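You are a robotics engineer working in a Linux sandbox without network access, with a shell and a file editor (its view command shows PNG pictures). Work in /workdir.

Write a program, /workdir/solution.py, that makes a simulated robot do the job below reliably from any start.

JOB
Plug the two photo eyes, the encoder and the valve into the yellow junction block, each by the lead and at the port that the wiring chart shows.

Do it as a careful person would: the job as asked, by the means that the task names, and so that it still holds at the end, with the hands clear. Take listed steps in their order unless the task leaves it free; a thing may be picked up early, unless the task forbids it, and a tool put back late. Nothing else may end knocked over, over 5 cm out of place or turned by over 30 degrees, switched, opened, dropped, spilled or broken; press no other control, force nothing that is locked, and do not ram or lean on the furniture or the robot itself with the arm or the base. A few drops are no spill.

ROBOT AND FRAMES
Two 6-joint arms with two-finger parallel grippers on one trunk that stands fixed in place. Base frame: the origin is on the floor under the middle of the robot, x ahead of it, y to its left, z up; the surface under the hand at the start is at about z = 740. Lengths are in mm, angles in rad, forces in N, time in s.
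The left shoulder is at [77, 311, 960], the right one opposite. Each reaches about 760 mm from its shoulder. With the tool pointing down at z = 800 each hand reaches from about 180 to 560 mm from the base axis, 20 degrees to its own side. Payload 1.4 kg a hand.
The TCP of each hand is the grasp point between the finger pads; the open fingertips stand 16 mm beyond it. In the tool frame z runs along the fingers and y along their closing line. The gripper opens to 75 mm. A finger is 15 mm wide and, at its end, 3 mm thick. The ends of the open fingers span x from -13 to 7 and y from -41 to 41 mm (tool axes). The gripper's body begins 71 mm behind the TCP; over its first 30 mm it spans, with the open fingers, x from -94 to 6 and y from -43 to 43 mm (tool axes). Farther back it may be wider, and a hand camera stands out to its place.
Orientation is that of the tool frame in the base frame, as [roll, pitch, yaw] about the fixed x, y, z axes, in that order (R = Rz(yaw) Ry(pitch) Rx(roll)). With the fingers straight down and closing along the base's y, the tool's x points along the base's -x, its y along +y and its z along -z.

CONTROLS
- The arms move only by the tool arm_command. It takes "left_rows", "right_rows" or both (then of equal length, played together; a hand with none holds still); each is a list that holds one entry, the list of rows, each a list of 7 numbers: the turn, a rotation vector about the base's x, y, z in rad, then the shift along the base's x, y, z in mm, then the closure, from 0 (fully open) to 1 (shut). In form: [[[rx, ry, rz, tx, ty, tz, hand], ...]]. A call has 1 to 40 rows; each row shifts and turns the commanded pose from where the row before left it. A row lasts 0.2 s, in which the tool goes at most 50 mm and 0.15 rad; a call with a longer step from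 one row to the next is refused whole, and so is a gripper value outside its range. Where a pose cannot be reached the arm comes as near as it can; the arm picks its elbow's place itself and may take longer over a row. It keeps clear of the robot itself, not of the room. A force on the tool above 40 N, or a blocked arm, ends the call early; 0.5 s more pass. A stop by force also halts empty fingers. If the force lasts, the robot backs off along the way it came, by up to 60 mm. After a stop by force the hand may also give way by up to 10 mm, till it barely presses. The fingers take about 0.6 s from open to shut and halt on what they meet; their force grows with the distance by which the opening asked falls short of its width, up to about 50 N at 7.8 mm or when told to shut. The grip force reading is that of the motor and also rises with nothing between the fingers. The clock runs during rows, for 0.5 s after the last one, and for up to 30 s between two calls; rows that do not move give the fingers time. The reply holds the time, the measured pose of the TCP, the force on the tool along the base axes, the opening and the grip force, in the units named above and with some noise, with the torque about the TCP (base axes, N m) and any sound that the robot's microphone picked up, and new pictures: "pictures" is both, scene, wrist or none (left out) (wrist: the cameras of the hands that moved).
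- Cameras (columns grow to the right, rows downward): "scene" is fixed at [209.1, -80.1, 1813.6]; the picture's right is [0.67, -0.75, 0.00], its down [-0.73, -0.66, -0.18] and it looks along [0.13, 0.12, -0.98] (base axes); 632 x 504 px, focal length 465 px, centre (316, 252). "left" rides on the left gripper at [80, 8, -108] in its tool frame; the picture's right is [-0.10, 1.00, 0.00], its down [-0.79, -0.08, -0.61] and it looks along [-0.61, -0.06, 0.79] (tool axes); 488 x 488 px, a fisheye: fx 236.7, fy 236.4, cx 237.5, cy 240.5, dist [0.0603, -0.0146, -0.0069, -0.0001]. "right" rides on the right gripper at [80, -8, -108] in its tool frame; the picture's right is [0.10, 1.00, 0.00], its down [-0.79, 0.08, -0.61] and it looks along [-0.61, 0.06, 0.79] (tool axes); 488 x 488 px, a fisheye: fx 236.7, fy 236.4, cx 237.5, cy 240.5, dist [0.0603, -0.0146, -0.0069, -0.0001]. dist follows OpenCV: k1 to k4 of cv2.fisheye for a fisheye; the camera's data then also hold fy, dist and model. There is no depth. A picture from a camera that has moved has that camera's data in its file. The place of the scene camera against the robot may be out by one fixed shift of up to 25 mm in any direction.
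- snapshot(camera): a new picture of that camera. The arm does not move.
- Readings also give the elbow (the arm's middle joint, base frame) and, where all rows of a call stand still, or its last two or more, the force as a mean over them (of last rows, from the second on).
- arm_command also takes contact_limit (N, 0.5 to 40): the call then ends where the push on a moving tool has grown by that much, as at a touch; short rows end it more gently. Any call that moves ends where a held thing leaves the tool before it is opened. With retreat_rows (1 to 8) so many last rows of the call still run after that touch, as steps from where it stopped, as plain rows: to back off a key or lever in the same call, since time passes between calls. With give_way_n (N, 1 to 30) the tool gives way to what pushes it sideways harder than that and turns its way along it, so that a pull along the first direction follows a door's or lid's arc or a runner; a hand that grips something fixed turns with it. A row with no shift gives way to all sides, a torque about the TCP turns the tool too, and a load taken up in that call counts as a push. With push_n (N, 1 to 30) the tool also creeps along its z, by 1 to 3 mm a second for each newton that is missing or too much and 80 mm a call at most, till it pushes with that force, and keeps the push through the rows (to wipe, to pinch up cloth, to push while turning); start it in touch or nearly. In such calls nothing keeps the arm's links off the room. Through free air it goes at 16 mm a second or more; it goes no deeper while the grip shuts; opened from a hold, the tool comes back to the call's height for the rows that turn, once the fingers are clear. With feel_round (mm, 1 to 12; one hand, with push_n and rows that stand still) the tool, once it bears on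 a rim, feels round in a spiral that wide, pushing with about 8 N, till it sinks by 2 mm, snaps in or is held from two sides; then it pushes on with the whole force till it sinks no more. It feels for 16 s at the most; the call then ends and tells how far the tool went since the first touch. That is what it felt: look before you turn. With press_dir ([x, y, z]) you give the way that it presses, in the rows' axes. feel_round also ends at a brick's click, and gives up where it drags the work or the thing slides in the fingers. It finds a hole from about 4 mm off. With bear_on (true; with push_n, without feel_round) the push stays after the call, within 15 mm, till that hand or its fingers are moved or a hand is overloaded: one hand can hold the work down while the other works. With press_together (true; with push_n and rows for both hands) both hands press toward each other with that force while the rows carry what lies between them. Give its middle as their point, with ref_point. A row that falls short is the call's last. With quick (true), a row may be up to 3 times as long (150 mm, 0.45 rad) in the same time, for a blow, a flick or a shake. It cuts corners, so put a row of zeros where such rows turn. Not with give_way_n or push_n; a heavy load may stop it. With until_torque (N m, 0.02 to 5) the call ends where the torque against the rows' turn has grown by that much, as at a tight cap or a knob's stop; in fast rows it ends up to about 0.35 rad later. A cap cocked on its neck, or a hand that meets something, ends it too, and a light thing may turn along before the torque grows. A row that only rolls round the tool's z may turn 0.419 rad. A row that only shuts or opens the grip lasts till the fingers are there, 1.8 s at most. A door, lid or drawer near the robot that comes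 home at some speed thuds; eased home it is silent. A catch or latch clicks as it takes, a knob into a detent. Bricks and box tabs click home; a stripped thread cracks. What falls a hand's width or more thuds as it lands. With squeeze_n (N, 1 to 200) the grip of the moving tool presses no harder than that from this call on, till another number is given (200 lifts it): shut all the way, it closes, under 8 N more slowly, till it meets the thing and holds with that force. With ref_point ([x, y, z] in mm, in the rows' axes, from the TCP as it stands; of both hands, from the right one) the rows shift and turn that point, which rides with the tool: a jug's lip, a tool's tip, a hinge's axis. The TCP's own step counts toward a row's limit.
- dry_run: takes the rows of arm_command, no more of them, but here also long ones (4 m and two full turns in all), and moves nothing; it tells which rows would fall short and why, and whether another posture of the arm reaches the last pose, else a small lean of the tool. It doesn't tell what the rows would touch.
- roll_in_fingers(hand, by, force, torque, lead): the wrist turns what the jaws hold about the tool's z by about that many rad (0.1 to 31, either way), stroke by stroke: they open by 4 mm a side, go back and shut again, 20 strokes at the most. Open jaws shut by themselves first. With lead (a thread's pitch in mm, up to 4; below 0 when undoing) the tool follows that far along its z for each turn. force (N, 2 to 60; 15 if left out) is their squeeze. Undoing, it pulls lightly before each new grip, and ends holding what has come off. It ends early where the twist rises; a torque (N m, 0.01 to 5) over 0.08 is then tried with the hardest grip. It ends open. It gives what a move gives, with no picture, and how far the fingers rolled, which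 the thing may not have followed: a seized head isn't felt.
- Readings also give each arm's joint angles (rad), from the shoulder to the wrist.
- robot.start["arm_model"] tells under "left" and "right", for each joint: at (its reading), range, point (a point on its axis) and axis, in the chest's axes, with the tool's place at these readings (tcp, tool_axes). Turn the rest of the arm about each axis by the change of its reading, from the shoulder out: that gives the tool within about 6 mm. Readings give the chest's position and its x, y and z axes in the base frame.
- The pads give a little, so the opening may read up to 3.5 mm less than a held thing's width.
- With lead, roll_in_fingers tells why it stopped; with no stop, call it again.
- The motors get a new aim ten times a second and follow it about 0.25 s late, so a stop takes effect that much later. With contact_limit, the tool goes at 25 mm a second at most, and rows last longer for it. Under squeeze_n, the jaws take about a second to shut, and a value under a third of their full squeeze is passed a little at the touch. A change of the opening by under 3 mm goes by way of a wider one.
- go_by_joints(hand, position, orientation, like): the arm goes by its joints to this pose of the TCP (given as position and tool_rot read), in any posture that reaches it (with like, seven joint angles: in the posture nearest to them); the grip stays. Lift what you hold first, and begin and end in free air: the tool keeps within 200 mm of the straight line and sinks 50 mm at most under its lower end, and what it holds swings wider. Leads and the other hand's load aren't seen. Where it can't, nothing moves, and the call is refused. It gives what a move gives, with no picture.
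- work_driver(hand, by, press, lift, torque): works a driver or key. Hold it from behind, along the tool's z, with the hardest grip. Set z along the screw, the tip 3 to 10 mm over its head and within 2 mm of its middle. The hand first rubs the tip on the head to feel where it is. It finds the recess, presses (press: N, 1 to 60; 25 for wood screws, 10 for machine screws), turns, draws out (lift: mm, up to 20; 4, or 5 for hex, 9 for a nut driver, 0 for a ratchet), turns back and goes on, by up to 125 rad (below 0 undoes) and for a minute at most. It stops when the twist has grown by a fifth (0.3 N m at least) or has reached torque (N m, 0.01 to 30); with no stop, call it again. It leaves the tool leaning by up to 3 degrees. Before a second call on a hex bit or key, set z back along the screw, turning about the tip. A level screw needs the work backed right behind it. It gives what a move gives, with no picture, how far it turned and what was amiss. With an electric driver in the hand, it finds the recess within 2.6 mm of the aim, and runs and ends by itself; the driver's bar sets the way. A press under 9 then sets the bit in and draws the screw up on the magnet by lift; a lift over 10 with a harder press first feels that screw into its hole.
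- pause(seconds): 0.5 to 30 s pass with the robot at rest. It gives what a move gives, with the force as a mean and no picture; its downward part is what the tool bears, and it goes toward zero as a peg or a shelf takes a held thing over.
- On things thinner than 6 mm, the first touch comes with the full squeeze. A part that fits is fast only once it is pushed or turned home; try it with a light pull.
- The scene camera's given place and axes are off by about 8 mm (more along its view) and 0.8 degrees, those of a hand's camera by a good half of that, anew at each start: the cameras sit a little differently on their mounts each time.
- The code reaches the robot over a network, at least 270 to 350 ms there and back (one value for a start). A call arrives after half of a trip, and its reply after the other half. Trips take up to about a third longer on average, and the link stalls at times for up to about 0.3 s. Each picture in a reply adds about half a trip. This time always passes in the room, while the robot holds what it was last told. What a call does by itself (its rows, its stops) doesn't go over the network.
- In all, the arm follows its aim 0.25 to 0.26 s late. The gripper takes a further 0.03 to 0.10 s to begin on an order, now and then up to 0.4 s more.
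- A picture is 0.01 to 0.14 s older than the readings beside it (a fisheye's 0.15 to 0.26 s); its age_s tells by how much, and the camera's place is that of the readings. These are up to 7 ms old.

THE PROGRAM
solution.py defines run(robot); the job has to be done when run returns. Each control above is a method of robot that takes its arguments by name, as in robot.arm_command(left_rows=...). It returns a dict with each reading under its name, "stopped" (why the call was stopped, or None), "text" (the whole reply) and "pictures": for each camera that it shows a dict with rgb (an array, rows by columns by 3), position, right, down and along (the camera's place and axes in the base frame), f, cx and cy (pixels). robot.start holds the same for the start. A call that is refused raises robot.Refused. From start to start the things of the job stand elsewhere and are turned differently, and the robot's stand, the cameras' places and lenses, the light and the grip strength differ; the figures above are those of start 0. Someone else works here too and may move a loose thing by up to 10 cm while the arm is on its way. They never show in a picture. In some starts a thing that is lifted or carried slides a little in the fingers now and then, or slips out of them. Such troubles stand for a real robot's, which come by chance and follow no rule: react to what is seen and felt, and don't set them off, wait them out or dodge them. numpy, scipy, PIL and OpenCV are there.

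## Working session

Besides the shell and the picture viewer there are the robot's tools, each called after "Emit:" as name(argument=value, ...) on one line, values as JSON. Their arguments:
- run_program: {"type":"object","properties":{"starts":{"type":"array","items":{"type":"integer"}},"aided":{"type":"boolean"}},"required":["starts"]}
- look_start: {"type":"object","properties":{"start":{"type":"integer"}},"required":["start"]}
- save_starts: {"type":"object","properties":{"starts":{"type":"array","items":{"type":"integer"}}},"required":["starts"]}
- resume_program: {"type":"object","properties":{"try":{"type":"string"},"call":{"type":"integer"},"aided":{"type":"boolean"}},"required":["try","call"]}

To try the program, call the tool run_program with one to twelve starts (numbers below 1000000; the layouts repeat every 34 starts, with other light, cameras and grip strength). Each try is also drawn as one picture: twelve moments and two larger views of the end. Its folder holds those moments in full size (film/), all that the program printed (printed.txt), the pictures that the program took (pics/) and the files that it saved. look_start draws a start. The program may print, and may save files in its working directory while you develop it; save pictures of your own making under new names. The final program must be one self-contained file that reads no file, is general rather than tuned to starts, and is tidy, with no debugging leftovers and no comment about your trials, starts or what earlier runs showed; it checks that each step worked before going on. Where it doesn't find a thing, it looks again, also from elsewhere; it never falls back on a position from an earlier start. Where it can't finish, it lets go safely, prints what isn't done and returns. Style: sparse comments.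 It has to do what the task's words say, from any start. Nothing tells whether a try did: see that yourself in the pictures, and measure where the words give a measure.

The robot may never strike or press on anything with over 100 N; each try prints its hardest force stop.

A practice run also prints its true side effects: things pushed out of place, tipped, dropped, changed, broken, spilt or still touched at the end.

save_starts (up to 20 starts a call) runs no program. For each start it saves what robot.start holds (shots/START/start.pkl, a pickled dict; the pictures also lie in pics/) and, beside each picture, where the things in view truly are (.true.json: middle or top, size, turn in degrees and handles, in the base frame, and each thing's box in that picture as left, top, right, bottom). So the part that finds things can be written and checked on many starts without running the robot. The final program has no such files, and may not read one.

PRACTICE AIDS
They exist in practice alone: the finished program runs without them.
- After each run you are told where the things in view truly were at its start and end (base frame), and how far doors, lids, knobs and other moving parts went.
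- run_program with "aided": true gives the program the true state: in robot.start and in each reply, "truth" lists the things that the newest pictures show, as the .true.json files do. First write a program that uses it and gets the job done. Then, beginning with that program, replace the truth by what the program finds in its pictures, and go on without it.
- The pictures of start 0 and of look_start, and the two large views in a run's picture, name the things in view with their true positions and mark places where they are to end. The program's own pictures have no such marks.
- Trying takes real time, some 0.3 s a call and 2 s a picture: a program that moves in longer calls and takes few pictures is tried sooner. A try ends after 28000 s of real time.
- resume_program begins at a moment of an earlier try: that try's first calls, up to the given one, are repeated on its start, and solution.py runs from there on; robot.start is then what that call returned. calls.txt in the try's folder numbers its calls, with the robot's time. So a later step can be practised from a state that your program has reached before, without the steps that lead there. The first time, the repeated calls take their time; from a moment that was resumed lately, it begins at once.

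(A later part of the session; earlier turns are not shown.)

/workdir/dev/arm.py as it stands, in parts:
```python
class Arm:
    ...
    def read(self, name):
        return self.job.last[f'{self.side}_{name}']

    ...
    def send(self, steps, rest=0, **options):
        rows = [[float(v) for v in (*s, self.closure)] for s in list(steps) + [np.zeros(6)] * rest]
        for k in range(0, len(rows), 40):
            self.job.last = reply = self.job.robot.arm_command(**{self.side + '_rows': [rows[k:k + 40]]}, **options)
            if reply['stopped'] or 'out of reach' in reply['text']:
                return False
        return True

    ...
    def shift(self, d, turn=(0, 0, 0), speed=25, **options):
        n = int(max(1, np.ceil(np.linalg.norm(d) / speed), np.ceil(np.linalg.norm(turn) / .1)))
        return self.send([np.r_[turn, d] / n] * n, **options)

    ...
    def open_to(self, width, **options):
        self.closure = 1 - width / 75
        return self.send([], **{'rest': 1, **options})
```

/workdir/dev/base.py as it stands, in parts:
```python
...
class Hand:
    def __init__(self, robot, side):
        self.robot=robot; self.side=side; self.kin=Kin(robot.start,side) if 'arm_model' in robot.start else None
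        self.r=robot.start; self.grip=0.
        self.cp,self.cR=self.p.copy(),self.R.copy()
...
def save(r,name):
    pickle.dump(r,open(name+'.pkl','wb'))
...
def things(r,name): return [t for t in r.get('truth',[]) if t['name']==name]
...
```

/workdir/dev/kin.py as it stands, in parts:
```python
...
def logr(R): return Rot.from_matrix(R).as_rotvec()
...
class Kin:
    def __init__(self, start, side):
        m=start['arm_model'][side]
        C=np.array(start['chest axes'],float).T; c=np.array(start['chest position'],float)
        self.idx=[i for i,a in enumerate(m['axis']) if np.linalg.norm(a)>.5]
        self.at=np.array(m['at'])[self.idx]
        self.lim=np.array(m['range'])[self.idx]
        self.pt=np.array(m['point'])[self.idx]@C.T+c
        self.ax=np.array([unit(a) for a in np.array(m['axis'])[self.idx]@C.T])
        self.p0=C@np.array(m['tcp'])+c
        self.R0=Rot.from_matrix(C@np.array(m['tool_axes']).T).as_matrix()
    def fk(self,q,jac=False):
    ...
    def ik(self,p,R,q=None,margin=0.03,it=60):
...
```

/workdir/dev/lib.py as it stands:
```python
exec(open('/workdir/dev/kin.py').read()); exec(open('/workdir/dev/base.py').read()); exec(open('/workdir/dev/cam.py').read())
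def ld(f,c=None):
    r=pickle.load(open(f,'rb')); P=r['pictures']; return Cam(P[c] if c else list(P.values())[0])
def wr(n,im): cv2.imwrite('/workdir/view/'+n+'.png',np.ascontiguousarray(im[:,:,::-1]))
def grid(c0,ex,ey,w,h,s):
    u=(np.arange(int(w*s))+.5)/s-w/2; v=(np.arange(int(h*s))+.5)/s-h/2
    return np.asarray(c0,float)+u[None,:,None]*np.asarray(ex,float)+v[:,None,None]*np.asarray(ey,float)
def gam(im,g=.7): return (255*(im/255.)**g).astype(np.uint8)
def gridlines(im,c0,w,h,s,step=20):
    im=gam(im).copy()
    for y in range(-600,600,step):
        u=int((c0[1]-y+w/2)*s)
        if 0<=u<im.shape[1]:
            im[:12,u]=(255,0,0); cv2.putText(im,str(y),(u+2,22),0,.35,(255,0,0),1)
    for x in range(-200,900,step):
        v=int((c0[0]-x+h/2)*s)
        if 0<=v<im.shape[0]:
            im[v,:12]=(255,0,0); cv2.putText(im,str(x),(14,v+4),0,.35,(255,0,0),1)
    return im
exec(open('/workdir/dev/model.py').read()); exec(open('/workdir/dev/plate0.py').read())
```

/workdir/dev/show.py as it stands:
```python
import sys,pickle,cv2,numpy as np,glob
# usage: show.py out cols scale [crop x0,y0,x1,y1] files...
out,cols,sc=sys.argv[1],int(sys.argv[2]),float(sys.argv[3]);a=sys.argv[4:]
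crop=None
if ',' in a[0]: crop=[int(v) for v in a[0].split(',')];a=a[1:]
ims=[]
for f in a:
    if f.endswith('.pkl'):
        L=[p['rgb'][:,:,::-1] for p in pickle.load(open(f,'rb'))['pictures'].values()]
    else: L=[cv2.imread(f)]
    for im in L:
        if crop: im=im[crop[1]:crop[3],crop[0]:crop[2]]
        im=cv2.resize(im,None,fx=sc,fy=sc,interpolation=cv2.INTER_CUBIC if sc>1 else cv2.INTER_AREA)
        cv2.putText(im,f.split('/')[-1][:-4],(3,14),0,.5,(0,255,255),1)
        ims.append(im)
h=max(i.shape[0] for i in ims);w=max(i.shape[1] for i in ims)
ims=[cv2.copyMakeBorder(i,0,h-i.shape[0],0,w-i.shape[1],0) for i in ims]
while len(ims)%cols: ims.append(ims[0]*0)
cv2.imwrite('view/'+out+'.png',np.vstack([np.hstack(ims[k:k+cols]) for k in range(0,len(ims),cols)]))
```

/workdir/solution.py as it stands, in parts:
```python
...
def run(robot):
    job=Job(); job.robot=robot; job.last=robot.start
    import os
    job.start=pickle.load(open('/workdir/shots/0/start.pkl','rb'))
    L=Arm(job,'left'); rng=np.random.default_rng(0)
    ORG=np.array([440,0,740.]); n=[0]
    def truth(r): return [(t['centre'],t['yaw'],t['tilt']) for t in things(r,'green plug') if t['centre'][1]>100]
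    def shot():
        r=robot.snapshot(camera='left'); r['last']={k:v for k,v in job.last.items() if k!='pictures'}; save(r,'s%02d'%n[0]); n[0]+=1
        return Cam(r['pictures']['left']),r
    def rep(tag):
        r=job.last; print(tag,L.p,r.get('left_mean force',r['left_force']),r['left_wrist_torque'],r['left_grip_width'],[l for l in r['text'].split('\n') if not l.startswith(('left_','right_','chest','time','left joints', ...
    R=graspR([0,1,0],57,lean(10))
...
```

View /workdir/start0/pics/000_scene.png

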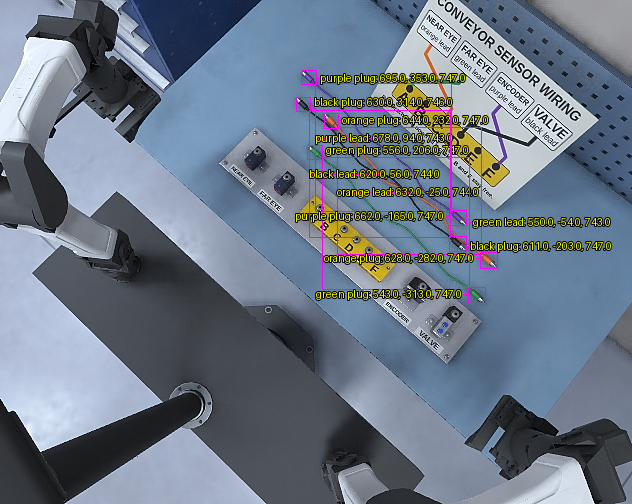

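```bash
cd /workdir; cat > dev/e6.py <<'EOF'
class Job: pass
def run(robot):
    job=Job(); job.robot=robot; job.last=robot.start
    job.start=pickle.load(open('/workdir/shots/0/start.pkl','rb'))
    n=[0]
    def truth(r): return [(t['centre'],t['yaw'],t['tilt']) for t in things(r,'green plug') if t['centre'][1]>100]
    def shot():
        r=robot.snapshot(camera='left'); r['last']={k:v for k,v in job.last.items() if k!='pictures'}; save(r,'s%02d'%n[0]); n[0]+=1
        print('   ',truth(r))
    def rep(tag):
        r=job.last; print(tag,L.p,r.get('left_mean force',r['left_force']),r['left_wrist_torque'],r['left_grip_width'],[l for l in r['text'].split('\n') if not l.startswith(('left_','right_','chest','time','left joints','right joints'))])
    L=Arm(job,'left'); L.closure=1
    print(list(robot.start.keys()))
    for k in range(8):
        L.shift([0,0,-2],speed=1,contact_limit=25,rest=3); rep('down'); shot()
        if job.last['stopped']: break
    print(job.last)
    for k in range(5):
        L.shift([0,0,2],speed=1,rest=3); rep('up'); shot()
EOF
cat dev/kin.py dev/base.py dev/cam.py dev/model.py dev/plate0.py dev/plate.py dev/arm.py dev/e6.py > solution.py
```

```text
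(no output)
```

Emit:
resume_program(try="009_start0", call=35, aided=true)

```text
start 0: the program ran to its end; ended at 95 s after 26 calls; force stops 0; side effects: test green lead a is still touched; picture: runs/010_start0/film.png
truly, at the start (base frame, mm): orange lead middle [632.0, -25.0, 744.0]; orange plug middle [644.0, 232.0, 747.0], turned 173.0 degrees; orange plug middle [628.0, -282.0, 747.0], turned -1.0 degrees; green lead middle [550.0, -54.0, 743.0]; green plug middle [556.0, 206.0, 747.0], turned -1.0 degrees; green plug middle [543.0, -313.0, 747.0], turned 178.0 degrees; purple lead middle [678.0, 94.0, 743.0]; purple plug middle [695.0, 353.0, 747.0], turned 176.0 degrees; purple plug middle [662.0, -165.0, 747.0], turned -3.0 degrees; black lead middle [620.0, 56.0, 744.0]; black plug middle [630.0, 314.0, 746.0], turned -5.0 degrees; black plug middle [611.0, -203.0, 747.0], turned -180.0 degrees
truly, at the end (base frame, mm): orange lead middle [632.0, -25.0, 744.0]; orange plug middle [644.0, 232.0, 747.0], turned 173.0 degrees; orange plug middle [628.0, -282.0, 747.0], turned -1.0 degrees; green lead middle [525.0, 29.0, 794.0]; green plug middle [456.0, 199.0, 811.0], turned -33.0 degrees; green plug middle [539.0, -206.0, 747.0], turned 11.0 degrees; purple lead middle [678.0, 94.0, 743.0]; purple plug middle [695.0, 353.0, 747.0], turned 176.0 degrees; purple plug middle [662.0, -165.0, 747.0], turned -3.0 degrees; black lead middle [620.0, 56.0, 744.0]; black plug middle [630.0, 314.0, 746.0], turned -5.0 degrees; black plug middle [611.0, -203.0, 747.0], turned -180.0 degrees; wiring chart middle [846.0, -16.0, 873.0], turned -94.0 degrees
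-260.0, 747.0], [629.0, -260.0, 747.0], [641.0, 209.0, 747.0], [641.0, 209.0, 747.0]], 'top_z': 748.0}, {'name': 'orange plug', 'centre': [644.0, 232.0, 747.0], 'size': [14.0, 14.0, 50.0], 'yaw': 173.0, 'tilt': 90, 'foot_top_z': [739.0, 755.0]}, {'name': 'orange plug', 'centre': [628.0, -282.0, 747.0], 'size': [14.0, 14.0, 50.0], 'yaw': -1.0, 'tilt': 90, 'foot_top_z': [740.0, 754.0]}, {'name': 'green lead', 'centre': [527.0, 29.0, 793.0], 'corners': [[535.0, -184.0, 747.0], [535.0, -184.0, 747.0], [488.0, 189.0, 863.0], [463.0, 198.0, 832.0]], 'top_z': 869.0}, {'name': 'green plug', 'centre': [457.0, 199.0, 810.0], 'size': [14.0, 14.0, 50.0], 'yaw': -33.0, 'tilt': 17, 'foot_top_z': [784.0, 837.0]}, {'name': 'green plug', 'centre': [539.0, -206.0, 747.0], 'size': [14.0, 14.0, 50.0], 'yaw': 11.0, 'tilt': 90, 'foot_top_z': [738.0, 756.0]}, {'name': 'purple lead', 'centre': [678.0, 94.0, 743.0], 'corners': [[663.0, -142.0, 747.0], [694.0, 331.0, 747.0], [694.0, 331.0, 747.0], [663.0, -142.0, 747.0]], 'top_z': 747.0}, {'name': 'purple plug', 'centre': [695.0, 353.0, 747.0], 'size': [14.0, 14.0, 50.0], 'yaw': 176.0, 'tilt': 90, 'foot_top_z': [740.0, 754.0]}, {'name': 'purple plug', 'centre': [662.0, -165.0, 747.0], 'size': [14.0, 14.0, 50.0], 'yaw': -3.0, 'tilt': 90, 'foot_top_z': [740.0, 754.0]}, {'name': 'black lead', 'centre': [620.0, 56.0, 744.0], 'corners': [[612.0, -180.0, 747.0], [612.0, -180.0, 747.0], [628.0, 292.0, 746.0], [628.0, 292.0, 746.0]], 'top_z': 747.0}, {'name': 'black plug', 'centre': [630.0, 314.0, 746.0], 'size': [14.0, 14.0, 50.0], 'yaw': -5.0, 'tilt': 90, 'foot_top_z': [737.0, 756.0]}, {'name': 'black plug', 'centre': [611.0, -203.0, 747.0], 'size': [14.0, 14.0, 50.0], 'yaw': -180.0, 'tilt': 89, 'foot_top_z': [737.0, 756.0]}, {'name': 'wiring chart', 'centre':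 [846.0, -16.0, 873.0], 'size': [420.0, 193.0, 265.0], 'yaw': -94.0, 'tilt': 0, 'foot_top_z': [740.0, 1005.0]}], 'pictures': {}}
up [451.5 202.2 801.9] [-4.45, 1.03, 5.87] [0.0, -0.16, 0.02] 11.8 []
    [([457.0, 199.0, 810.0], -33.0, 17)]
up [451.6 202.6 802.2] [-0.78, 0.31, 2.74] [-0.01, -0.21, 0.04] 11.8 []
    [([457.0, 199.0, 810.0], -33.0, 18)]
up [451.5 202.8 802.5] [4.0, -0.82, -2.24] [0.0, -0.29, 0.05] 11.8 []
    [([457.0, 199.0, 810.0], -33.0, 18)]
up [450.4 202.5 803.2] [7.18, -1.37, -3.49] [-0.02, -0.23, 0.04] 11.8 []
    [([456.0, 199.0, 811.0], -33.0, 16)]
up [449.6 202.5 803.6] [7.02, -1.57, -4.8] [-0.01, -0.21, 0.03] 11.8 []
    [([456.0, 199.0, 811.0], -33.0, 15)]
```

```bash
cd /workdir; cut -c1-260 runs/010_start0/printed.txt; python3 dev/show.py a 3 2 130,60,370,260 runs/010_start0/s00.pkl runs/010_start0/s02.pkl runs/010_start0/s04.pkl runs/010_start0/s06.pkl runs/010_start0/s07.pkl runs/010_start0/s12.pkl
```

```text
['stopped', 'text', 'time_s', 'left_position', 'left_tool_rot', 'left_force', 'left_mean force', 'left_wrist_torque', 'left_grip_width', 'left_gripper_force', 'left_joint angles', 'left_elbow', 'right_position', 'right_tool_rot', 'right_force', 'right_mean for
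down [444.  204.  804.7] [-9.49, 2.53, 11.24] [0.05, 0.15, 0.01] 11.8 []
    [([452.0, 200.0, 811.0], -32.0, 4)]
down [445.  204.  804.3] [-10.12, 2.55, 12.6] [0.06, 0.15, -0.01] 11.8 []
    [([452.0, 200.0, 811.0], -32.0, 5)]
down [445.6 203.3 803.9] [-10.29, 2.27, 11.96] [0.02, 0.11, 0.02] 11.8 []
    [([453.0, 200.0, 811.0], -32.0, 7)]
down [447.2 203.3 803.4] [-10.81, 2.86, 12.79] [0.03, 0.07, -0.02] 11.8 []
    [([454.0, 199.0, 811.0], -32.0, 9)]
down [448.5 202.5 802.5] [-11.44, 3.0, 14.26] [0.01, 0.09, -0.01] 11.8 []
    [([455.0, 199.0, 811.0], -33.0, 12)]
down [449.7 202.1 802.1] [-12.24, 3.62, 14.23] [0.03, 0.05, -0.02] 11.8 []
    [([456.0, 199.0, 811.0], -33.0, 14)]
down [451.1 202.7 801.3] [-13.73, 3.35, 15.12] [0.04, 0.0, 0.01] 11.8 []
    [([456.0, 199.0, 810.0], -33.0, 16)]
down [451.9 202.9 801. ] [-13.5, 3.16, 15.14] [-0.01, 0.01, 0.02] 11.8 []
    [([457.0, 199.0, 810.0], -33.0, 17)]
{'stopped': None, 'text': "time_s: 82.1\nleft_position: [451.9, 202.9, 801.0]\nleft_tool_rot: [-3.105, 1.073, 3.011]\nleft_force: [-13.9, 3.5, 14.9]\nleft_mean force: [-13.5, 3.16, 15.14]\nleft_wrist_torque: [-0.01, 0.01, 0.02]\nleft_grip_width: 11.8\nleft_gri
up [451.5 202.2 801.9] [-4.45, 1.03, 5.87] [0.0, -0.16, 0.02] 11.8 []
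    [([457.0, 199.0, 810.0], -33.0, 17)]
up [451.6 202.6 802.2] [-0.78, 0.31, 2.74] [-0.01, -0.21, 0.04] 11.8 []
    [([457.0, 199.0, 810.0], -33.0, 18)]
up [451.5 202.8 802.5] [4.0, -0.82, -2.24] [0.0, -0.29, 0.05] 11.8 []
    [([457.0, 199.0, 810.0], -33.0, 18)]
up [450.4 202.5 803.2] [7.18, -1.37, -3.49] [-0.02, -0.23, 0.04] 11.8 []
    [([456.0, 199.0, 811.0], -33.0, 16)]
up [449.6 202.5 803.6] [7.02, -1.57, -4.8] [-0.01, -0.21, 0.03] 11.8 []
    [([456.0, 199.0, 811.0], -33.0, 15)]
```

View /workdir/view/a.png

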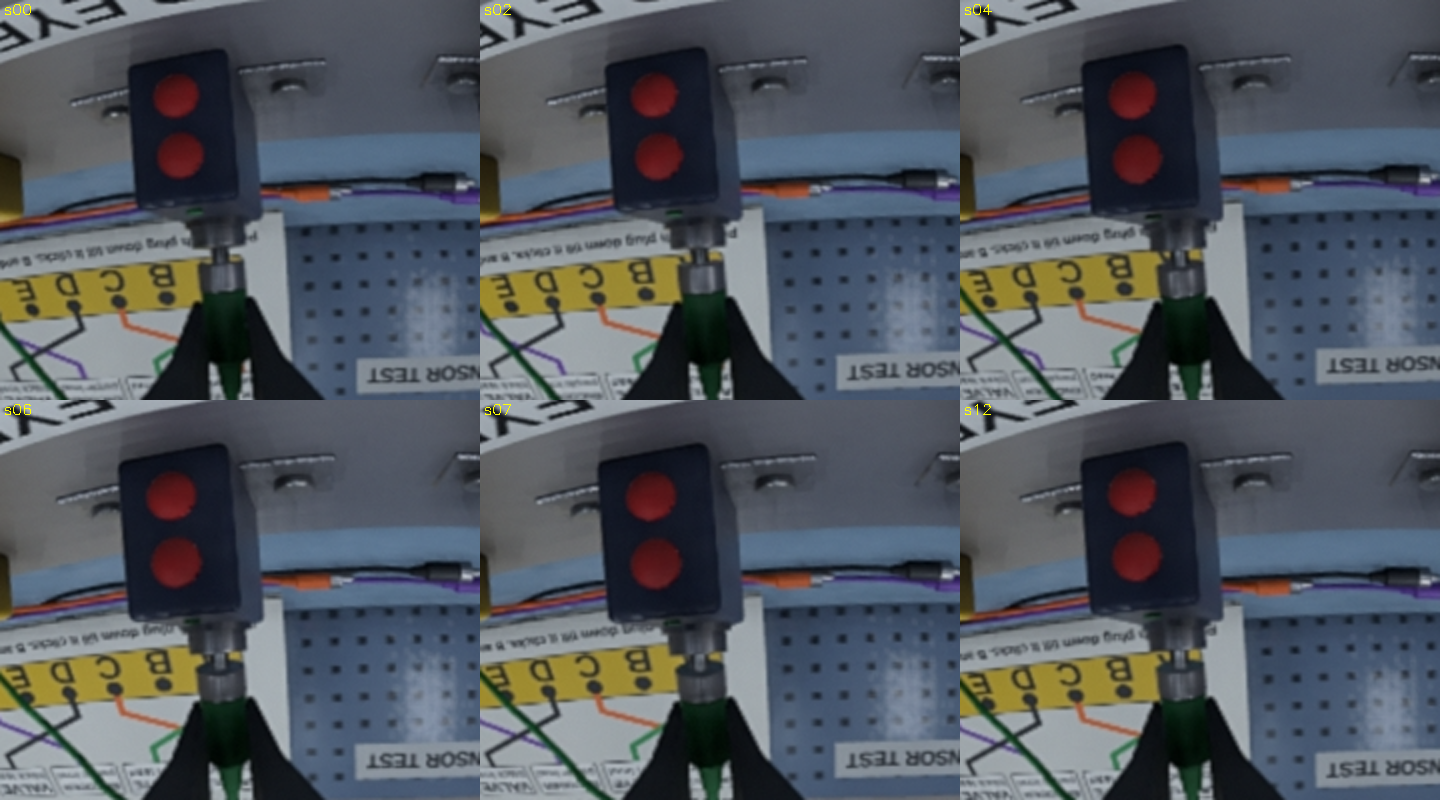

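```bash
cd /workdir; cat > dev/t6.py <<'EOF'
exec(open('/workdir/dev/lib.py').read())
import glob
st=pickle.load(open('shots/0/start.pkl','rb')); K=Kin(st,'left')
fs=sorted(glob.glob('runs/009_start0/s??.pkl'))[6:]+sorted(glob.glob('runs/010_start0/s??.pkl'))
rs=[pickle.load(open(f,'rb'))['last'] for f in fs]
dz=[0]+[-2*(k+1) for k in range(17)]+[-34+2*(k+1) for k in range(5)]
p0=np.array(rs[0]['left_position']); R0=Rot.from_euler('xyz',rs[0]['left_tool_rot']).as_matrix()
q0=np.array(rs[0]['left_joint angles'])[K.idx]; p0,R0=K.fk(q0)
print(K.pt,K.ax,K.p0,K.lim)
for r,z in zip(rs,dz):
    q=np.array(r['left_joint angles'])[K.idx]
    qc,e=K.ik(p0+[0,0,z],R0,q0)
    p,R,J,P=K.fk(q,True)
    W=np.r_[np.array(r['left_mean force'])/1000,r['left_wrist_torque']]
    tau=-J.T@W
    print(z,np.round((qc-q)*1000).astype(int),tau)
EOF
OMP_NUM_THREADS=1 python3 dev/t6.py
```

```text
[[  60.02  299.98  919.3 ]
 [  76.72  310.97  960.2 ]
 [  94.93  322.86 1223.3 ]
 [ 305.68  461.18 1214.2 ]
 [ 339.09  483.16 1140.4 ]
 [ 306.08  461.78 1104.9 ]] [[ 0.    0.   -1.  ]
 [-0.55  0.84  0.  ]
 [-0.55  0.84  0.  ]
 [-0.55  0.84  0.  ]
 [ 0.84  0.55  0.01]
 [-0.   -0.01  1.  ]] [262.09 462.9  973.9 ] [[-2.58  3.02]
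 [-1.54  2.06]
 [ 0.03  3.05]
 [-1.54  1.54]
 [ 0.03  3.11]
 [-2.06  2.06]]
0 [0 0 0 0 0 0] [ 0.02 -0.03 -0.35 -0.13 -0.    0.02]
-2 [ 0  1  1 -4 -2  0] [ 0.06  0.38  0.23  0.16 -0.05  0.03]
-4 [ 1  2  2 -8 -2  0] [-0.03  0.32  0.08  0.07 -0.01 -0.01]
-6 [ 0  2  3 -4 -2  0] [ 0.18  0.29  0.18  0.11 -0.07  0.01]
-8 [ 0  4  4 -1 -4  0] [ 0.02  0.62  0.53  0.29 -0.03  0.07]
-10 [ 0  3  0  4 -4  0] [ 0.15  1.34 -0.2   0.2  -0.09  0.03]
-12 [-2  6  1  5 -4  0] [ 0.07  1.77 -0.58  0.19 -0.07  0.02]
-14 [-2  4  0 13 -5  0] [ 0.03  2.32 -0.81  0.25 -0.08  0.03]
-16 [ 0  6 -1 17 -5  0] [ 0.05  2.5  -1.08  0.21 -0.13  0.04]
-18 [ 1  6  0 25 -5  2] [-0.15  2.15 -0.84  0.28 -0.03 -0.  ]
-20 [ 0  7  1 23 -9  0] [ 0.07  2.53 -1.02  0.29 -0.14  0.05]
-22 [ 1 10  1 27 -9  2] [-0.    2.96 -0.9   0.46 -0.12  0.06]
-24 [ 0 14  1 28 -9  2] [-0.1   2.76 -1.07  0.4  -0.08  0.  ]
-26 [  0  14   1  37 -11   2] [ 0.04  3.02 -1.07  0.52 -0.14  0.06]
-28 [ -2  10   1  50 -12   2] [ 0.04  3.47 -0.97  0.72 -0.14  0.04]
-30 [ -2  12   3  54 -12   2] [ 0.19  3.36 -1.31  0.63 -0.22  0.08]
-32 [  0  11   3  62 -12   4] [-0.02  3.54 -1.58  0.67 -0.17  0.06]
-34 [  1  16   2  64 -12   4] [-0.06  3.61 -1.46  0.75 -0.13  0.01]
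-32 [  0   8   3  69 -12   2] [-0.01  1.68 -0.09  0.57 -0.08  0.02]
-30 [  0   3   7  66 -12   2] [ 0.09  1.12  0.61  0.59 -0.1   0.01]
-28 [  1   1  12  53 -12   2] [ 0.12  0.06  1.29  0.49 -0.08  0.01]
-26 [  0   1  10  46 -11   2] [ 0.21  0.04  2.17  0.73 -0.07 -0.01]
-24 [  0  -2  10  49 -11   0] [ 0.1  -0.51  1.75  0.44 -0.02 -0.01]
```

```bash
cd /workdir; cat > dev/e6.py <<'EOF'
class Job: pass
STIFF=np.array([250,250,300,11,11,11.])
def run(robot):
    job=Job(); job.robot=robot; job.last=robot.start
    job.start=pickle.load(open('/workdir/shots/0/start.pkl','rb'))
    n=[0]
    def truth(r): return [(t['centre'],t['yaw'],t['tilt']) for t in things(r,'green plug') if t['centre'][1]>100]
    def shot():
        r=robot.snapshot(camera='left'); r['last']={k:v for k,v in job.last.items() if k!='pictures'}; save(r,'s%02d'%n[0]); n[0]+=1
        print('   ',truth(r))
    def rep(tag):
        r=job.last; print(tag,L.p,np.degrees(logr(L.R@R0.T)),r.get('left_mean force',r['left_force']),r['left_wrist_torque'],r['left_grip_width'],[l for l in r['text'].split('\n') if not l.startswith(('left_','right_','chest','time','left joints','right joints'))])
    L=Arm(job,'left'); L.closure=1
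    L.shift([3.5,-.5,0],rest=3); R0=L.R; rep('over'); shot()
    q0=L.q; p0,Rr=L.kin.fk(q0); last=[p0,Rr]
    def push(dz,f,nrows=3):
        q,_=L.kin.ik(p0+[0,0,-dz],Rr,q0)
        J=L.kin.fk(q,True)[2]
        p,R=L.kin.fk(q+J[2]*-f/1000/STIFF)
        d=np.r_[logr(R@last[1].T),p-last[0]]; last[:]=p,R
        L.send([d/nrows]*nrows,rest=3); rep('dz %g f %g'%(dz,f)); shot()
    for dz,f in [(3,0),(6,0),(9,0),(10,2),(10,4),(10,6),(10,8),(10,10),(10,12),(10,15),(10,18),(10,10),(10,0),(10,-3),(10,-6),(10,0)]:
        push(dz,f)
        if job.last['stopped']: break
    L.open_to(24,rest=4); rep('open'); shot()
    L.shift(-40*L.R[:,2],speed=10,rest=2); rep('back'); shot()
EOF
cat dev/kin.py dev/base.py dev/cam.py dev/model.py dev/plate0.py dev/plate.py dev/arm.py dev/e6.py > solution.py
```

```text
(no output)
```

Emit:
resume_program(try="009_start0", call=17, aided=true)

```text
start 0: the program ran to its end; ended at 89 s after 38 calls; force stops 0; side effects: none; picture: runs/011_start0/film.png
truly, at the start (base frame, mm): orange lead middle [632.0, -25.0, 744.0]; orange plug middle [644.0, 232.0, 747.0], turned 173.0 degrees; orange plug middle [628.0, -282.0, 747.0], turned -1.0 degrees; green lead middle [550.0, -54.0, 743.0]; green plug middle [556.0, 206.0, 747.0], turned -1.0 degrees; green plug middle [543.0, -313.0, 747.0], turned 178.0 degrees; purple lead middle [678.0, 94.0, 743.0]; purple plug middle [695.0, 353.0, 747.0], turned 176.0 degrees; purple plug middle [662.0, -165.0, 747.0], turned -3.0 degrees; black lead middle [620.0, 56.0, 744.0]; black plug middle [630.0, 314.0, 746.0], turned -5.0 degrees; black plug middle [611.0, -203.0, 747.0], turned -180.0 degrees
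truly, at the end (base frame, mm): orange lead middle [632.0, -25.0, 744.0]; orange plug middle [644.0, 232.0, 747.0], turned 173.0 degrees; orange plug middle [628.0, -282.0, 747.0], turned -1.0 degrees; green lead middle [505.0, 29.0, 800.0]; green plug middle [449.0, 200.0, 809.0], turned -31.0 degrees; green plug middle [537.0, -206.0, 747.0], turned -169.0 degrees; purple lead middle [678.0, 94.0, 743.0]; purple plug middle [695.0, 353.0, 747.0], turned 176.0 degrees; purple plug middle [662.0, -165.0, 747.0], turned -3.0 degrees; black lead middle [620.0, 56.0, 744.0]; black plug middle [630.0, 314.0, 746.0], turned -5.0 degrees; black plug middle [611.0, -203.0, 747.0], turned -180.0 degrees
   [([451.0, 199.0, 823.0], -29.0, 2)]
dz 3 f 0 [441.5 204.3 814.5] [0.07 0.28 0.16] [-0.54, 0.04, 1.12] [0.03, 0.04, 0.0] 11.9 []
    [([450.0, 199.0, 819.0], -29.0, 2)]
dz 6 f 0 [441.3 204.5 811.1] [0.24 0.37 0.17] [-2.16, 0.2, 1.52] [0.0, 0.03, 0.03] 11.9 []
    [([450.0, 200.0, 816.0], -29.0, 1)]
dz 9 f 0 [441.7 203.9 809. ] [0.19 0.2  0.18] [-5.66, 1.65, 7.05] [0.03, 0.11, -0.02] 11.8 []
    [([450.0, 200.0, 814.0], -30.0, 1)]
dz 10 f 2 [441.5 204.1 807.2] [0.17 0.09 0.3 ] [-3.89, 0.71, 6.79] [-0.02, 0.05, 0.04] 11.8 []
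    [([450.0, 200.0, 813.0], -30.0, 1)]
dz 10 f 4 [441.5 205.1 806.2] [0.01 0.29 0.07] [-3.23, 0.46, 7.49] [0.05, 0.04, 0.02] 11.8 []
    [([450.0, 200.0, 812.0], -30.0, 1)]
dz 10 f 6 [440.8 204.4 805.8] [ 0.15  0.38 -0.03] [-1.38, 0.38, 6.19] [-0.03, -0.1, 0.03] 11.8 []
    [([450.0, 200.0, 812.0], -30.0, 1)]
dz 10 f 8 [440.4 204.2 805.4] [0.17 0.55 0.09] [-0.35, 0.56, 7.24] [-0.01, -0.16, 0.01] 11.8 []
    [([450.0, 200.0, 812.0], -30.0, 1)]
dz 10 f 10 [439.4 205.6 803.1] [0.38 1.05 0.05] [-1.6, 0.01, 9.93] [-0.05, -0.14, -0.01] 11.8 []
    [([450.0, 200.0, 811.0], -30.0, 1)]
dz 10 f 12 [438.7 205.8 802.7] [0.26 1.18 0.14] [1.2, -0.01, 10.41] [-0.02, -0.2, 0.08] 11.8 []
    [([450.0, 200.0, 811.0], -30.0, 1)]
dz 10 f 15 [435.9 206.4 798.8] [ 0.59  2.23 -0.02] [6.42, -1.82, 7.53] [-0.06, -0.27, 0.01] 11.8 ['heard: snap']
    [([451.0, 200.0, 809.0], -30.0, 2)]
dz 10 f 18 [434.6 206.4 796.8] [ 0.55  2.64 -0.05] [8.08, -1.87, 8.8] [-0.04, -0.37, 0.05] 11.8 []
    [([450.0, 200.0, 807.0], -31.0, 1)]
dz 10 f 10 [438.1 205.2 800.2] [0.3  1.87 0.05] [8.79, -1.78, 0.52] [-0.03, -0.21, 0.0] 11.8 []
    [([450.0, 200.0, 807.0], -31.0, 1)]
dz 10 f 0 [440.3 203.8 803.8] [0.02 1.04 0.1 ] [7.22, -1.43, -8.35] [0.0, 0.0, -0.04] 11.8 []
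    [([450.0, 200.0, 808.0], -31.0, 2)]
dz 10 f -3 [440.9 203.9 804.8] [-0.09  0.71  0.11] [4.63, -1.12, -7.31] [0.01, 0.07, -0.01] 11.8 []
    [([449.0, 200.0, 808.0], -31.0, 2)]
dz 10 f -6 [441.6 203.7 806. ] [-0.12  0.54  0.11] [1.48, -0.23, -9.54] [-0.02, 0.06, 0.01] 11.8 []
    [([449.0, 200.0, 809.0], -31.0, 2)]
dz 10 f 0 [440.3 204.9 805.1] [-0.02  0.99  0.16] [1.02, -0.14, -0.82] [0.01, 0.05, 0.02] 11.8 []
    [([449.0, 200.0, 809.0], -31.0, 2)]
open [441.9 204.4 806.7] [-0.14  0.37  0.11] [0.69, -0.13, -0.22] [0.02, -0.03, 0.0] 24.0 []
    [([449.0, 200.0, 809.0], -31.0, 2)]
back [411.2 209.2 829.4] [-0.03 -0.23 -0.11] [1.03, 0.31, -0.95] [-0.01, -0.01, -0.01] 24.0 []
    [([449.0, 200.0, 809.0], -31.0, 2)]
```

```bash
cd /workdir
cat > dev/e6.py <<'EOF'
class Job: pass
STIFF=np.array([250,250,300,11,11,11.])
def run(robot):
    job=Job(); job.robot=robot; job.last=robot.start
    job.start=pickle.load(open('/workdir/shots/0/start.pkl','rb'))
    n=[0]
    def truth(r): return [(t['centre'],t['yaw'],t['tilt']) for t in things(r,'green plug') if t['centre'][1]>100]
    def shot():
        r=robot.snapshot(camera='left'); r['last']={k:v for k,v in job.last.items() if k!='pictures'}; save(r,'s%02d'%n[0]); n[0]+=1
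        return truth(r)[0]
    L=Arm(job,'left'); L.closure=1
    for off in [(2,0),(3.5,0),(5,0),(-2,0),(-3.5,0),(-5,0),(0,2),(0,3.5),(0,5),(0,-3)]:
        for k in range(2):
            c=np.array(shot()[0]); L.shift(np.array([450.3+off[0],200+off[1],822])-c,rest=2)
        t0=shot()
        q0=L.q; p0,Rr=L.kin.fk(q0); last=[p0,Rr]
        def push(dz,f,nrows=6):
            q,_=L.kin.ik(p0+[0,0,-dz],Rr,q0)
            J=L.kin.fk(q,True)[2]
            p,R=L.kin.fk(q+J[2]*-f/1000/STIFF)
            d=np.r_[logr(R@last[1].T),p-last[0]]; last[:]=p,R
            L.send([d/nrows]*nrows,rest=3)
        push(5,2); a=(L.p-p0,job.last['left_mean force'],shot())
        push(7,6); print(off,t0,'|',*a,'|',L.p-p0,job.last['left_mean force'],shot())
        push(0,0)
EOF
cat dev/kin.py dev/base.py dev/cam.py dev/model.py dev/plate0.py dev/plate.py dev/arm.py dev/e6.py > solution.py
```

```text
(no output)
```

Emit:
resume_program(try="009_start0", call=17, aided=true)

```text
start 0: the program ran to its end; ended at 175 s after 100 calls; force stops 0; side effects: test green lead a is still touched; picture: runs/012_start0/film.png
truly, at the start (base frame, mm): orange lead middle [632.0, -25.0, 744.0]; orange plug middle [644.0, 232.0, 747.0], turned 173.0 degrees; orange plug middle [628.0, -282.0, 747.0], turned -1.0 degrees; green lead middle [550.0, -54.0, 743.0]; green plug middle [556.0, 206.0, 747.0], turned -1.0 degrees; green plug middle [543.0, -313.0, 747.0], turned 178.0 degrees; purple lead middle [678.0, 94.0, 743.0]; purple plug middle [695.0, 353.0, 747.0], turned 176.0 degrees; purple plug middle [662.0, -165.0, 747.0], turned -3.0 degrees; black lead middle [620.0, 56.0, 744.0]; black plug middle [630.0, 314.0, 746.0], turned -5.0 degrees; black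 plug middle [611.0, -203.0, 747.0], turned -180.0 degrees
truly, at the end (base frame, mm): orange lead middle [632.0, -25.0, 744.0]; orange plug middle [644.0, 232.0, 747.0], turned 173.0 degrees; orange plug middle [628.0, -282.0, 747.0], turned -1.0 degrees; green lead middle [503.0, 26.0, 806.0]; green plug middle [449.0, 196.0, 821.0], turned -32.0 degrees; green plug middle [537.0, -207.0, 747.0], turned -169.0 degrees; purple lead middle [678.0, 94.0, 743.0]; purple plug middle [695.0, 353.0, 747.0], turned 176.0 degrees; purple plug middle [662.0, -165.0, 747.0], turned -3.0 degrees; black lead middle [620.0, 56.0, 744.0]; black plug middle [630.0, 314.0, 746.0], turned -5.0 degrees; black plug middle [611.0, -203.0, 747.0], turned -180.0 degrees
(2, 0) ([453.0, 200.0, 822.0], -29.0, 2) | [-3.31  0.89 -8.85] [-6.27, 0.4, 6.09] ([450.0, 200.0, 814.0], -29.0, 1) | [ -4.21   0.89 -11.55] [-2.68, 0.49, 7.85] ([450.0, 200.0, 812.0], -29.0, 1)
(3.5, 0) ([454.0, 201.0, 822.0], -30.0, 1) | [-2.8   2.02 -8.03] [-2.45, 0.03, 4.32] ([451.0, 200.0, 814.0], -30.0, 2) | [ -3.8    1.92 -11.33] [-2.14, 0.35, 8.03] ([451.0, 200.0, 812.0], -30.0, 2)
(5, 0) ([455.0, 200.0, 821.0], -30.0, 1) | [ 1.3   0.47 -4.91] [-2.29, 0.76, 4.2] ([457.0, 199.0, 817.0], -30.0, 1) | [ 0.6   0.77 -6.51] [-4.12, 1.06, 10.56] ([457.0, 199.0, 816.0], -30.0, 1)
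(-2, 0) ([449.0, 200.0, 823.0], -30.0, 1) | [-2.83  1.55 -7.54] [-0.8, -0.18, 3.72] ([447.0, 200.0, 817.0], -30.0, 1) | [-2.23  0.15 -9.44] [1.22, 0.62, 5.17] ([448.0, 200.0, 816.0], -30.0, 1)
(-3.5, 0) ([446.0, 200.0, 822.0], -30.0, 1) | [-1.29  0.34 -6.36] [-1.44, 0.42, 3.89] ([445.0, 201.0, 817.0], -30.0, 1) | [-1.99  1.24 -8.06] [-5.36, 1.45, 12.17] ([445.0, 201.0, 816.0], -30.0, 1)
(-5, 0) ([445.0, 199.0, 823.0], -30.0, 1) | [-1.52  1.62 -6.99] [-1.25, 0.54, 3.82] ([444.0, 199.0, 817.0], -31.0, 1) | [-1.92  1.32 -8.69] [-5.25, 1.24, 11.88] ([445.0, 199.0, 816.0], -31.0, 1)
(0, 2) ([450.0, 202.0, 823.0], -31.0, 1) | [-1.57  1.06 -7.04] [-0.21, -0.65, 1.64] ([449.0, 202.0, 816.0], -31.0, 1) | [-1.77 -0.34 -8.44] [2.02, -0.74, 2.97] ([450.0, 200.0, 816.0], -32.0, 1)
(0, 3.5) ([450.0, 204.0, 823.0], -32.0, 3) | [-1.34 -0.01 -7.15] [0.14, -0.21, 3.1] ([449.0, 205.0, 817.0], -32.0, 3) | [-1.94  0.59 -8.25] [-3.3, 0.21, 8.14] ([449.0, 205.0, 816.0], -32.0, 4)
(0, 5) ([451.0, 205.0, 823.0], -32.0, 3) | [-0.15 -0.4  -6.96] [-1.27, 0.19, 3.83] ([451.0, 205.0, 817.0], -32.0, 3) | [-0.85  0.5  -8.26] [-3.82, 0.69, 9.22] ([450.0, 205.0, 817.0], -32.0, 4)
(0, -3) ([450.0, 197.0, 822.0], -32.0, 3) | [-0.95  1.33 -6.41] [-1.48, 0.67, 4.1] ([449.0, 196.0, 816.0], -32.0, 3) | [-2.25  1.13 -8.21] [-3.32, 0.82, 9.18] ([449.0, 197.0, 816.0], -32.0, 4)
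```

```bash
cd /workdir
mkdir -p src; cat > src/a_head.py <<'EOF'
"""Wires two photo eyes, an encoder and a valve to the junction block."""
import copy

import cv2
import numpy as np
from scipy.spatial.transform import Rotation

X, Y, Z = np.eye(3)
BENCH_Z = 740


class Trouble(Exception):
    """A step did not work out."""


def turn(v):
    return Rotation.from_rotvec(np.asarray(v, float)).as_matrix()


def rotvec(R):
    return Rotation.from_matrix(R).as_rotvec()


def norm(v):
    return np.linalg.norm(v, axis=-1)


def unit(v):
    v = np.asarray(v, float)
    return v / (norm(v)[..., None] + 1e-12)


def heading(degrees):
    a = np.radians(degrees)
    return np.stack([np.cos(a), np.sin(a), np.zeros_like(a)], -1)


def pitched(azimuth, pitch):
    """Tool axes for fingers raised from straight down by pitch, toward azimuth (degrees)."""
    return turn(Z * np.radians(azimuth)) @ turn(-Y * np.radians(pitch)) @ np.diag([-1., 1, -1])


EOF
cat > src/b_cam.py <<'EOF'
class Camera:
    def __init__(self, picture):
        self.rgb = picture['rgb']
        self.image = self.rgb.astype(np.float32)
        self.t = np.array(picture['position'], float)
        self.R = Rotation.from_matrix(np.c_[picture['right'], picture['down'], picture['along']]).as_matrix()
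        self.f = np.array([picture['f'], picture.get('fy', picture['f'])])
        self.c = np.array([picture['cx'], picture['cy']], float)
        self.k = np.array(picture['dist'], float)

    def at(self, R, t):
        cam = copy.copy(self)
        cam.R, cam.t = R, np.array(t, float)
        return cam

    def within(self, R, t):
        """This camera in the frame that has axes R and origin t."""
        return self.at(R.T @ self.R, (self.t - t) @ R)

    def moved(self, x, pivot):
        """This camera after the world has shifted by x[:3] and turned by x[3:] about pivot."""
        Q = turn(x[3:])
        return self.within(Q, pivot + x[:3] - Q @ pivot)

    def stretch(self, angle):
        a, k = angle * angle, self.k
        return 1 + a * (k[0] + a * (k[1] + a * (k[2] + a * k[3])))

    def project(self, P):
        v = (np.asarray(P, float) - self.t) @ self.R
        r = np.hypot(v[..., 0], v[..., 1]) + 1e-12
        angle = np.minimum(np.arctan2(r, v[..., 2]), 1.5)
        return v[..., :2] * (angle * self.stretch(angle) / r)[..., None] * self.f + self.c

    def shows(self, uv, margin=5):
        inside = (uv > margin).all(-1) & (uv < np.array(self.rgb.shape[1::-1]) - margin).all(-1)
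        return inside & (norm(uv - self.c) < 265 - margin)

    def ray(self, uv):
        m = (np.asarray(uv, float) - self.c) / self.f
        r = norm(m) + 1e-12
        angle = r
        for _ in range(6):
            angle = r / self.stretch(angle)
        return np.concatenate([m * (np.sin(angle) / r)[..., None], np.cos(angle)[..., None]], -1) @ self.R.T

    def at_height(self, uv, z):
        v = self.ray(uv)
        return self.t + v * ((z - self.t[2]) / v[..., 2])[..., None]


EOF
cat > src/f_kin.py <<'EOF'
class Chain:
    """Kinematics of one arm."""

    def __init__(self, start, side):
        model = start['arm_model'][side]
        axes, origin = np.array(start['chest axes'], float), np.array(start['chest position'], float)
        self.real = np.flatnonzero(norm(np.array(model['axis'], float)) > .5)
        self.home = np.array(model['at'])[self.real]
        self.low, self.high = np.array(model['range'])[self.real].T + [[.1], [-.1]]
        self.high[3] = min(self.high[3], 1.38)
        self.points = np.array(model['point'])[self.real] @ axes + origin
        self.axes = unit(np.array(model['axis'])[self.real] @ axes)
        self.cross = np.cross(np.eye(3), self.axes[:, None])
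        self.square = self.cross @ self.cross
        self.tcp = np.array(model['tcp']) @ axes + origin
        self.tool = Rotation.from_matrix((np.array(model['tool_axes']) @ axes).T).as_matrix()

    def forward(self, q):
        """TCP, tool axes, Jacobian and joint places, for any number of postures."""
        q = np.asarray(q, float)
        angle = (q - self.home)[..., None, None]
        turns = np.eye(3) + np.sin(angle) * self.cross + (1 - np.cos(angle)) * self.square
        R, t = np.broadcast_to(np.eye(3), q.shape[:-1] + (3, 3)), 0
        axes, joints = [], []
        for k, point in enumerate(self.points):
            axes.append(R @ self.axes[k])
            joints.append(R @ point + t)
            R = R @ turns[..., k, :, :]
            t = joints[-1] - R @ point
        p, axes, joints = R @ self.tcp + t, np.stack(axes, -2), np.stack(joints, -2)
        J = np.concatenate([np.cross(axes, p[..., None, :] - joints), axes], -1).swapaxes(-1, -2)
        return p, R @ self.tool, J, joints

    def solve(self, p, R, seed=None, rounds=40):
        """Postures for any number of poses, and whether each is within easy reach."""
        q = np.broadcast_to(self.home if seed is None else seed, np.shape(p)[:-1] + (6,))
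        weight = np.array([1, 1, 1, 200, 200, 200.])
        for _ in range(rounds):
            at, axes, J, _ = self.forward(q)
            off = rotvec((R @ axes.swapaxes(-1, -2)).reshape(-1, 3, 3)).reshape(at.shape)
            error = np.concatenate([p - at, off], -1) * weight
            if norm(error).max() < .05:
                break
            Jt = J.swapaxes(-1, -2) * weight
            step = np.linalg.solve(Jt @ Jt.swapaxes(-1, -2) + 100 * np.eye(6), Jt @ error[..., None])[..., 0]
            q = np.clip(q + step * np.minimum(1, .4 / (np.abs(step).max(-1, keepdims=True) + 1e-9)), self.low, self.high)
        return q, norm(error) < 1


EOF
cat > dev/t7.py <<'EOF'
import pickle,json,time
for f in ('a_head','b_cam','f_kin'): exec(open('/workdir/src/%s.py'%f).read())
np.set_printoptions(precision=2,suppress=True,linewidth=200)
st=pickle.load(open('shots/0/start.pkl','rb')); K=Chain(st,'left'); KR=Chain(st,'right')
print(K.low,K.high,K.forward(K.home)[0])
r=pickle.load(open('runs/011_start0/s03.pkl','rb'))['last']; q=np.array(r['left_joint angles'])[K.real]; print(q,K.forward(q)[0],r['left_position'])
# reach vs elbow
for q3 in (2.2,2.4,2.6,2.7,2.8,2.9,2.95,3.05):
    q=K.home.copy(); q[2]=q3; j=K.forward(q)[3]; print(q3,norm(j[3]-j[1]))
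def graspR(d,alpha,beta,flip=1):
    side=unit(np.cross(Z,d)); n=-Z*np.cos(np.radians(beta))+side*np.sin(np.radians(beta)); a=np.radians(alpha); d=d*flip
    z=np.cos(a)*d+np.sin(a)*n; x=np.sin(a)*d-np.cos(a)*n
    return np.c_[x,np.cross(z,x),z]
T=json.load(open('shots/0/pics/000_scene.true.json')); print(str(T)[:600])
EOF
OMP_NUM_THREADS=1 python3 dev/t7.py; cat dev/stats.py
```

```text
[-2.48 -1.44  0.13 -1.44  0.13 -1.96] [2.92 1.96 2.95 1.38 3.01 1.96] [262.09 462.9  973.9 ]
[ 0.27  0.36  2.6  -0.8   1.65  0.07] [441.75 203.53 808.89] [441.7, 203.9, 809.0]
2.2 287.7528134242647
2.4 243.56961898860555
2.6 196.9791621669546
2.7 172.9325034356925
2.8 148.47173611141307
2.9 123.66875036275992
2.95 111.16430271872119
3.05 86.01306915705273
{'time_s': 0.0, 'things': [{'name': 'orange lead', 'centre': [632.0, -25.0, 744.0], 'corners': [[629.0, -260.0, 747.0], [629.0, -260.0, 747.0], [641.0, 209.0, 747.0], [641.0, 209.0, 747.0]], 'top_z': 748.0, 'box': [337, 127, 481, 254]}, {'name': 'orange plug', 'centre': [644.0, 232.0, 747.0], 'size': [14.0, 14.0, 50.0], 'yaw': 173.0, 'tilt': 90, 'foot_top_z': [739.0, 755.0], 'box': [324, 113, 338, 128]}, {'name': 'orange plug', 'centre': [628.0, -282.0, 747.0], 'size': [14.0, 14.0, 50.0], 'yaw': -1.0, 'tilt': 90, 'foot_top_z': [740.0, 754.0], 'box': [480, 252, 497, 268]}, {'name': 'green lead'
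import json, numpy as np, os
for i in range(34):
    f=f'shots/{i}/pics/000_scene.true.json'
    if not os.path.exists(f): continue
    T={}
    for c in ['scene','left','right']:
        for t in json.load(open(f'shots/{i}/pics/000_{c}.true.json'))['things']:
            T[(t['name'],tuple(t['centre']))]=t
    s=f'{i:2d} '
    for col in ['green','black','orange','purple']:
        P=sorted([t for k,t in T.items() if k[0]==col+' plug'],key=lambda t:-t['centre'][1])
        s+=col[0]+':'+' '.join('(%d,%d,%d %d)'%(*t['centre'],t['yaw']) for t in P)+' '
    other={k[0] for k in T if 'plug' not in k[0] and 'lead' not in k[0]}
    print(s,other or '')
```

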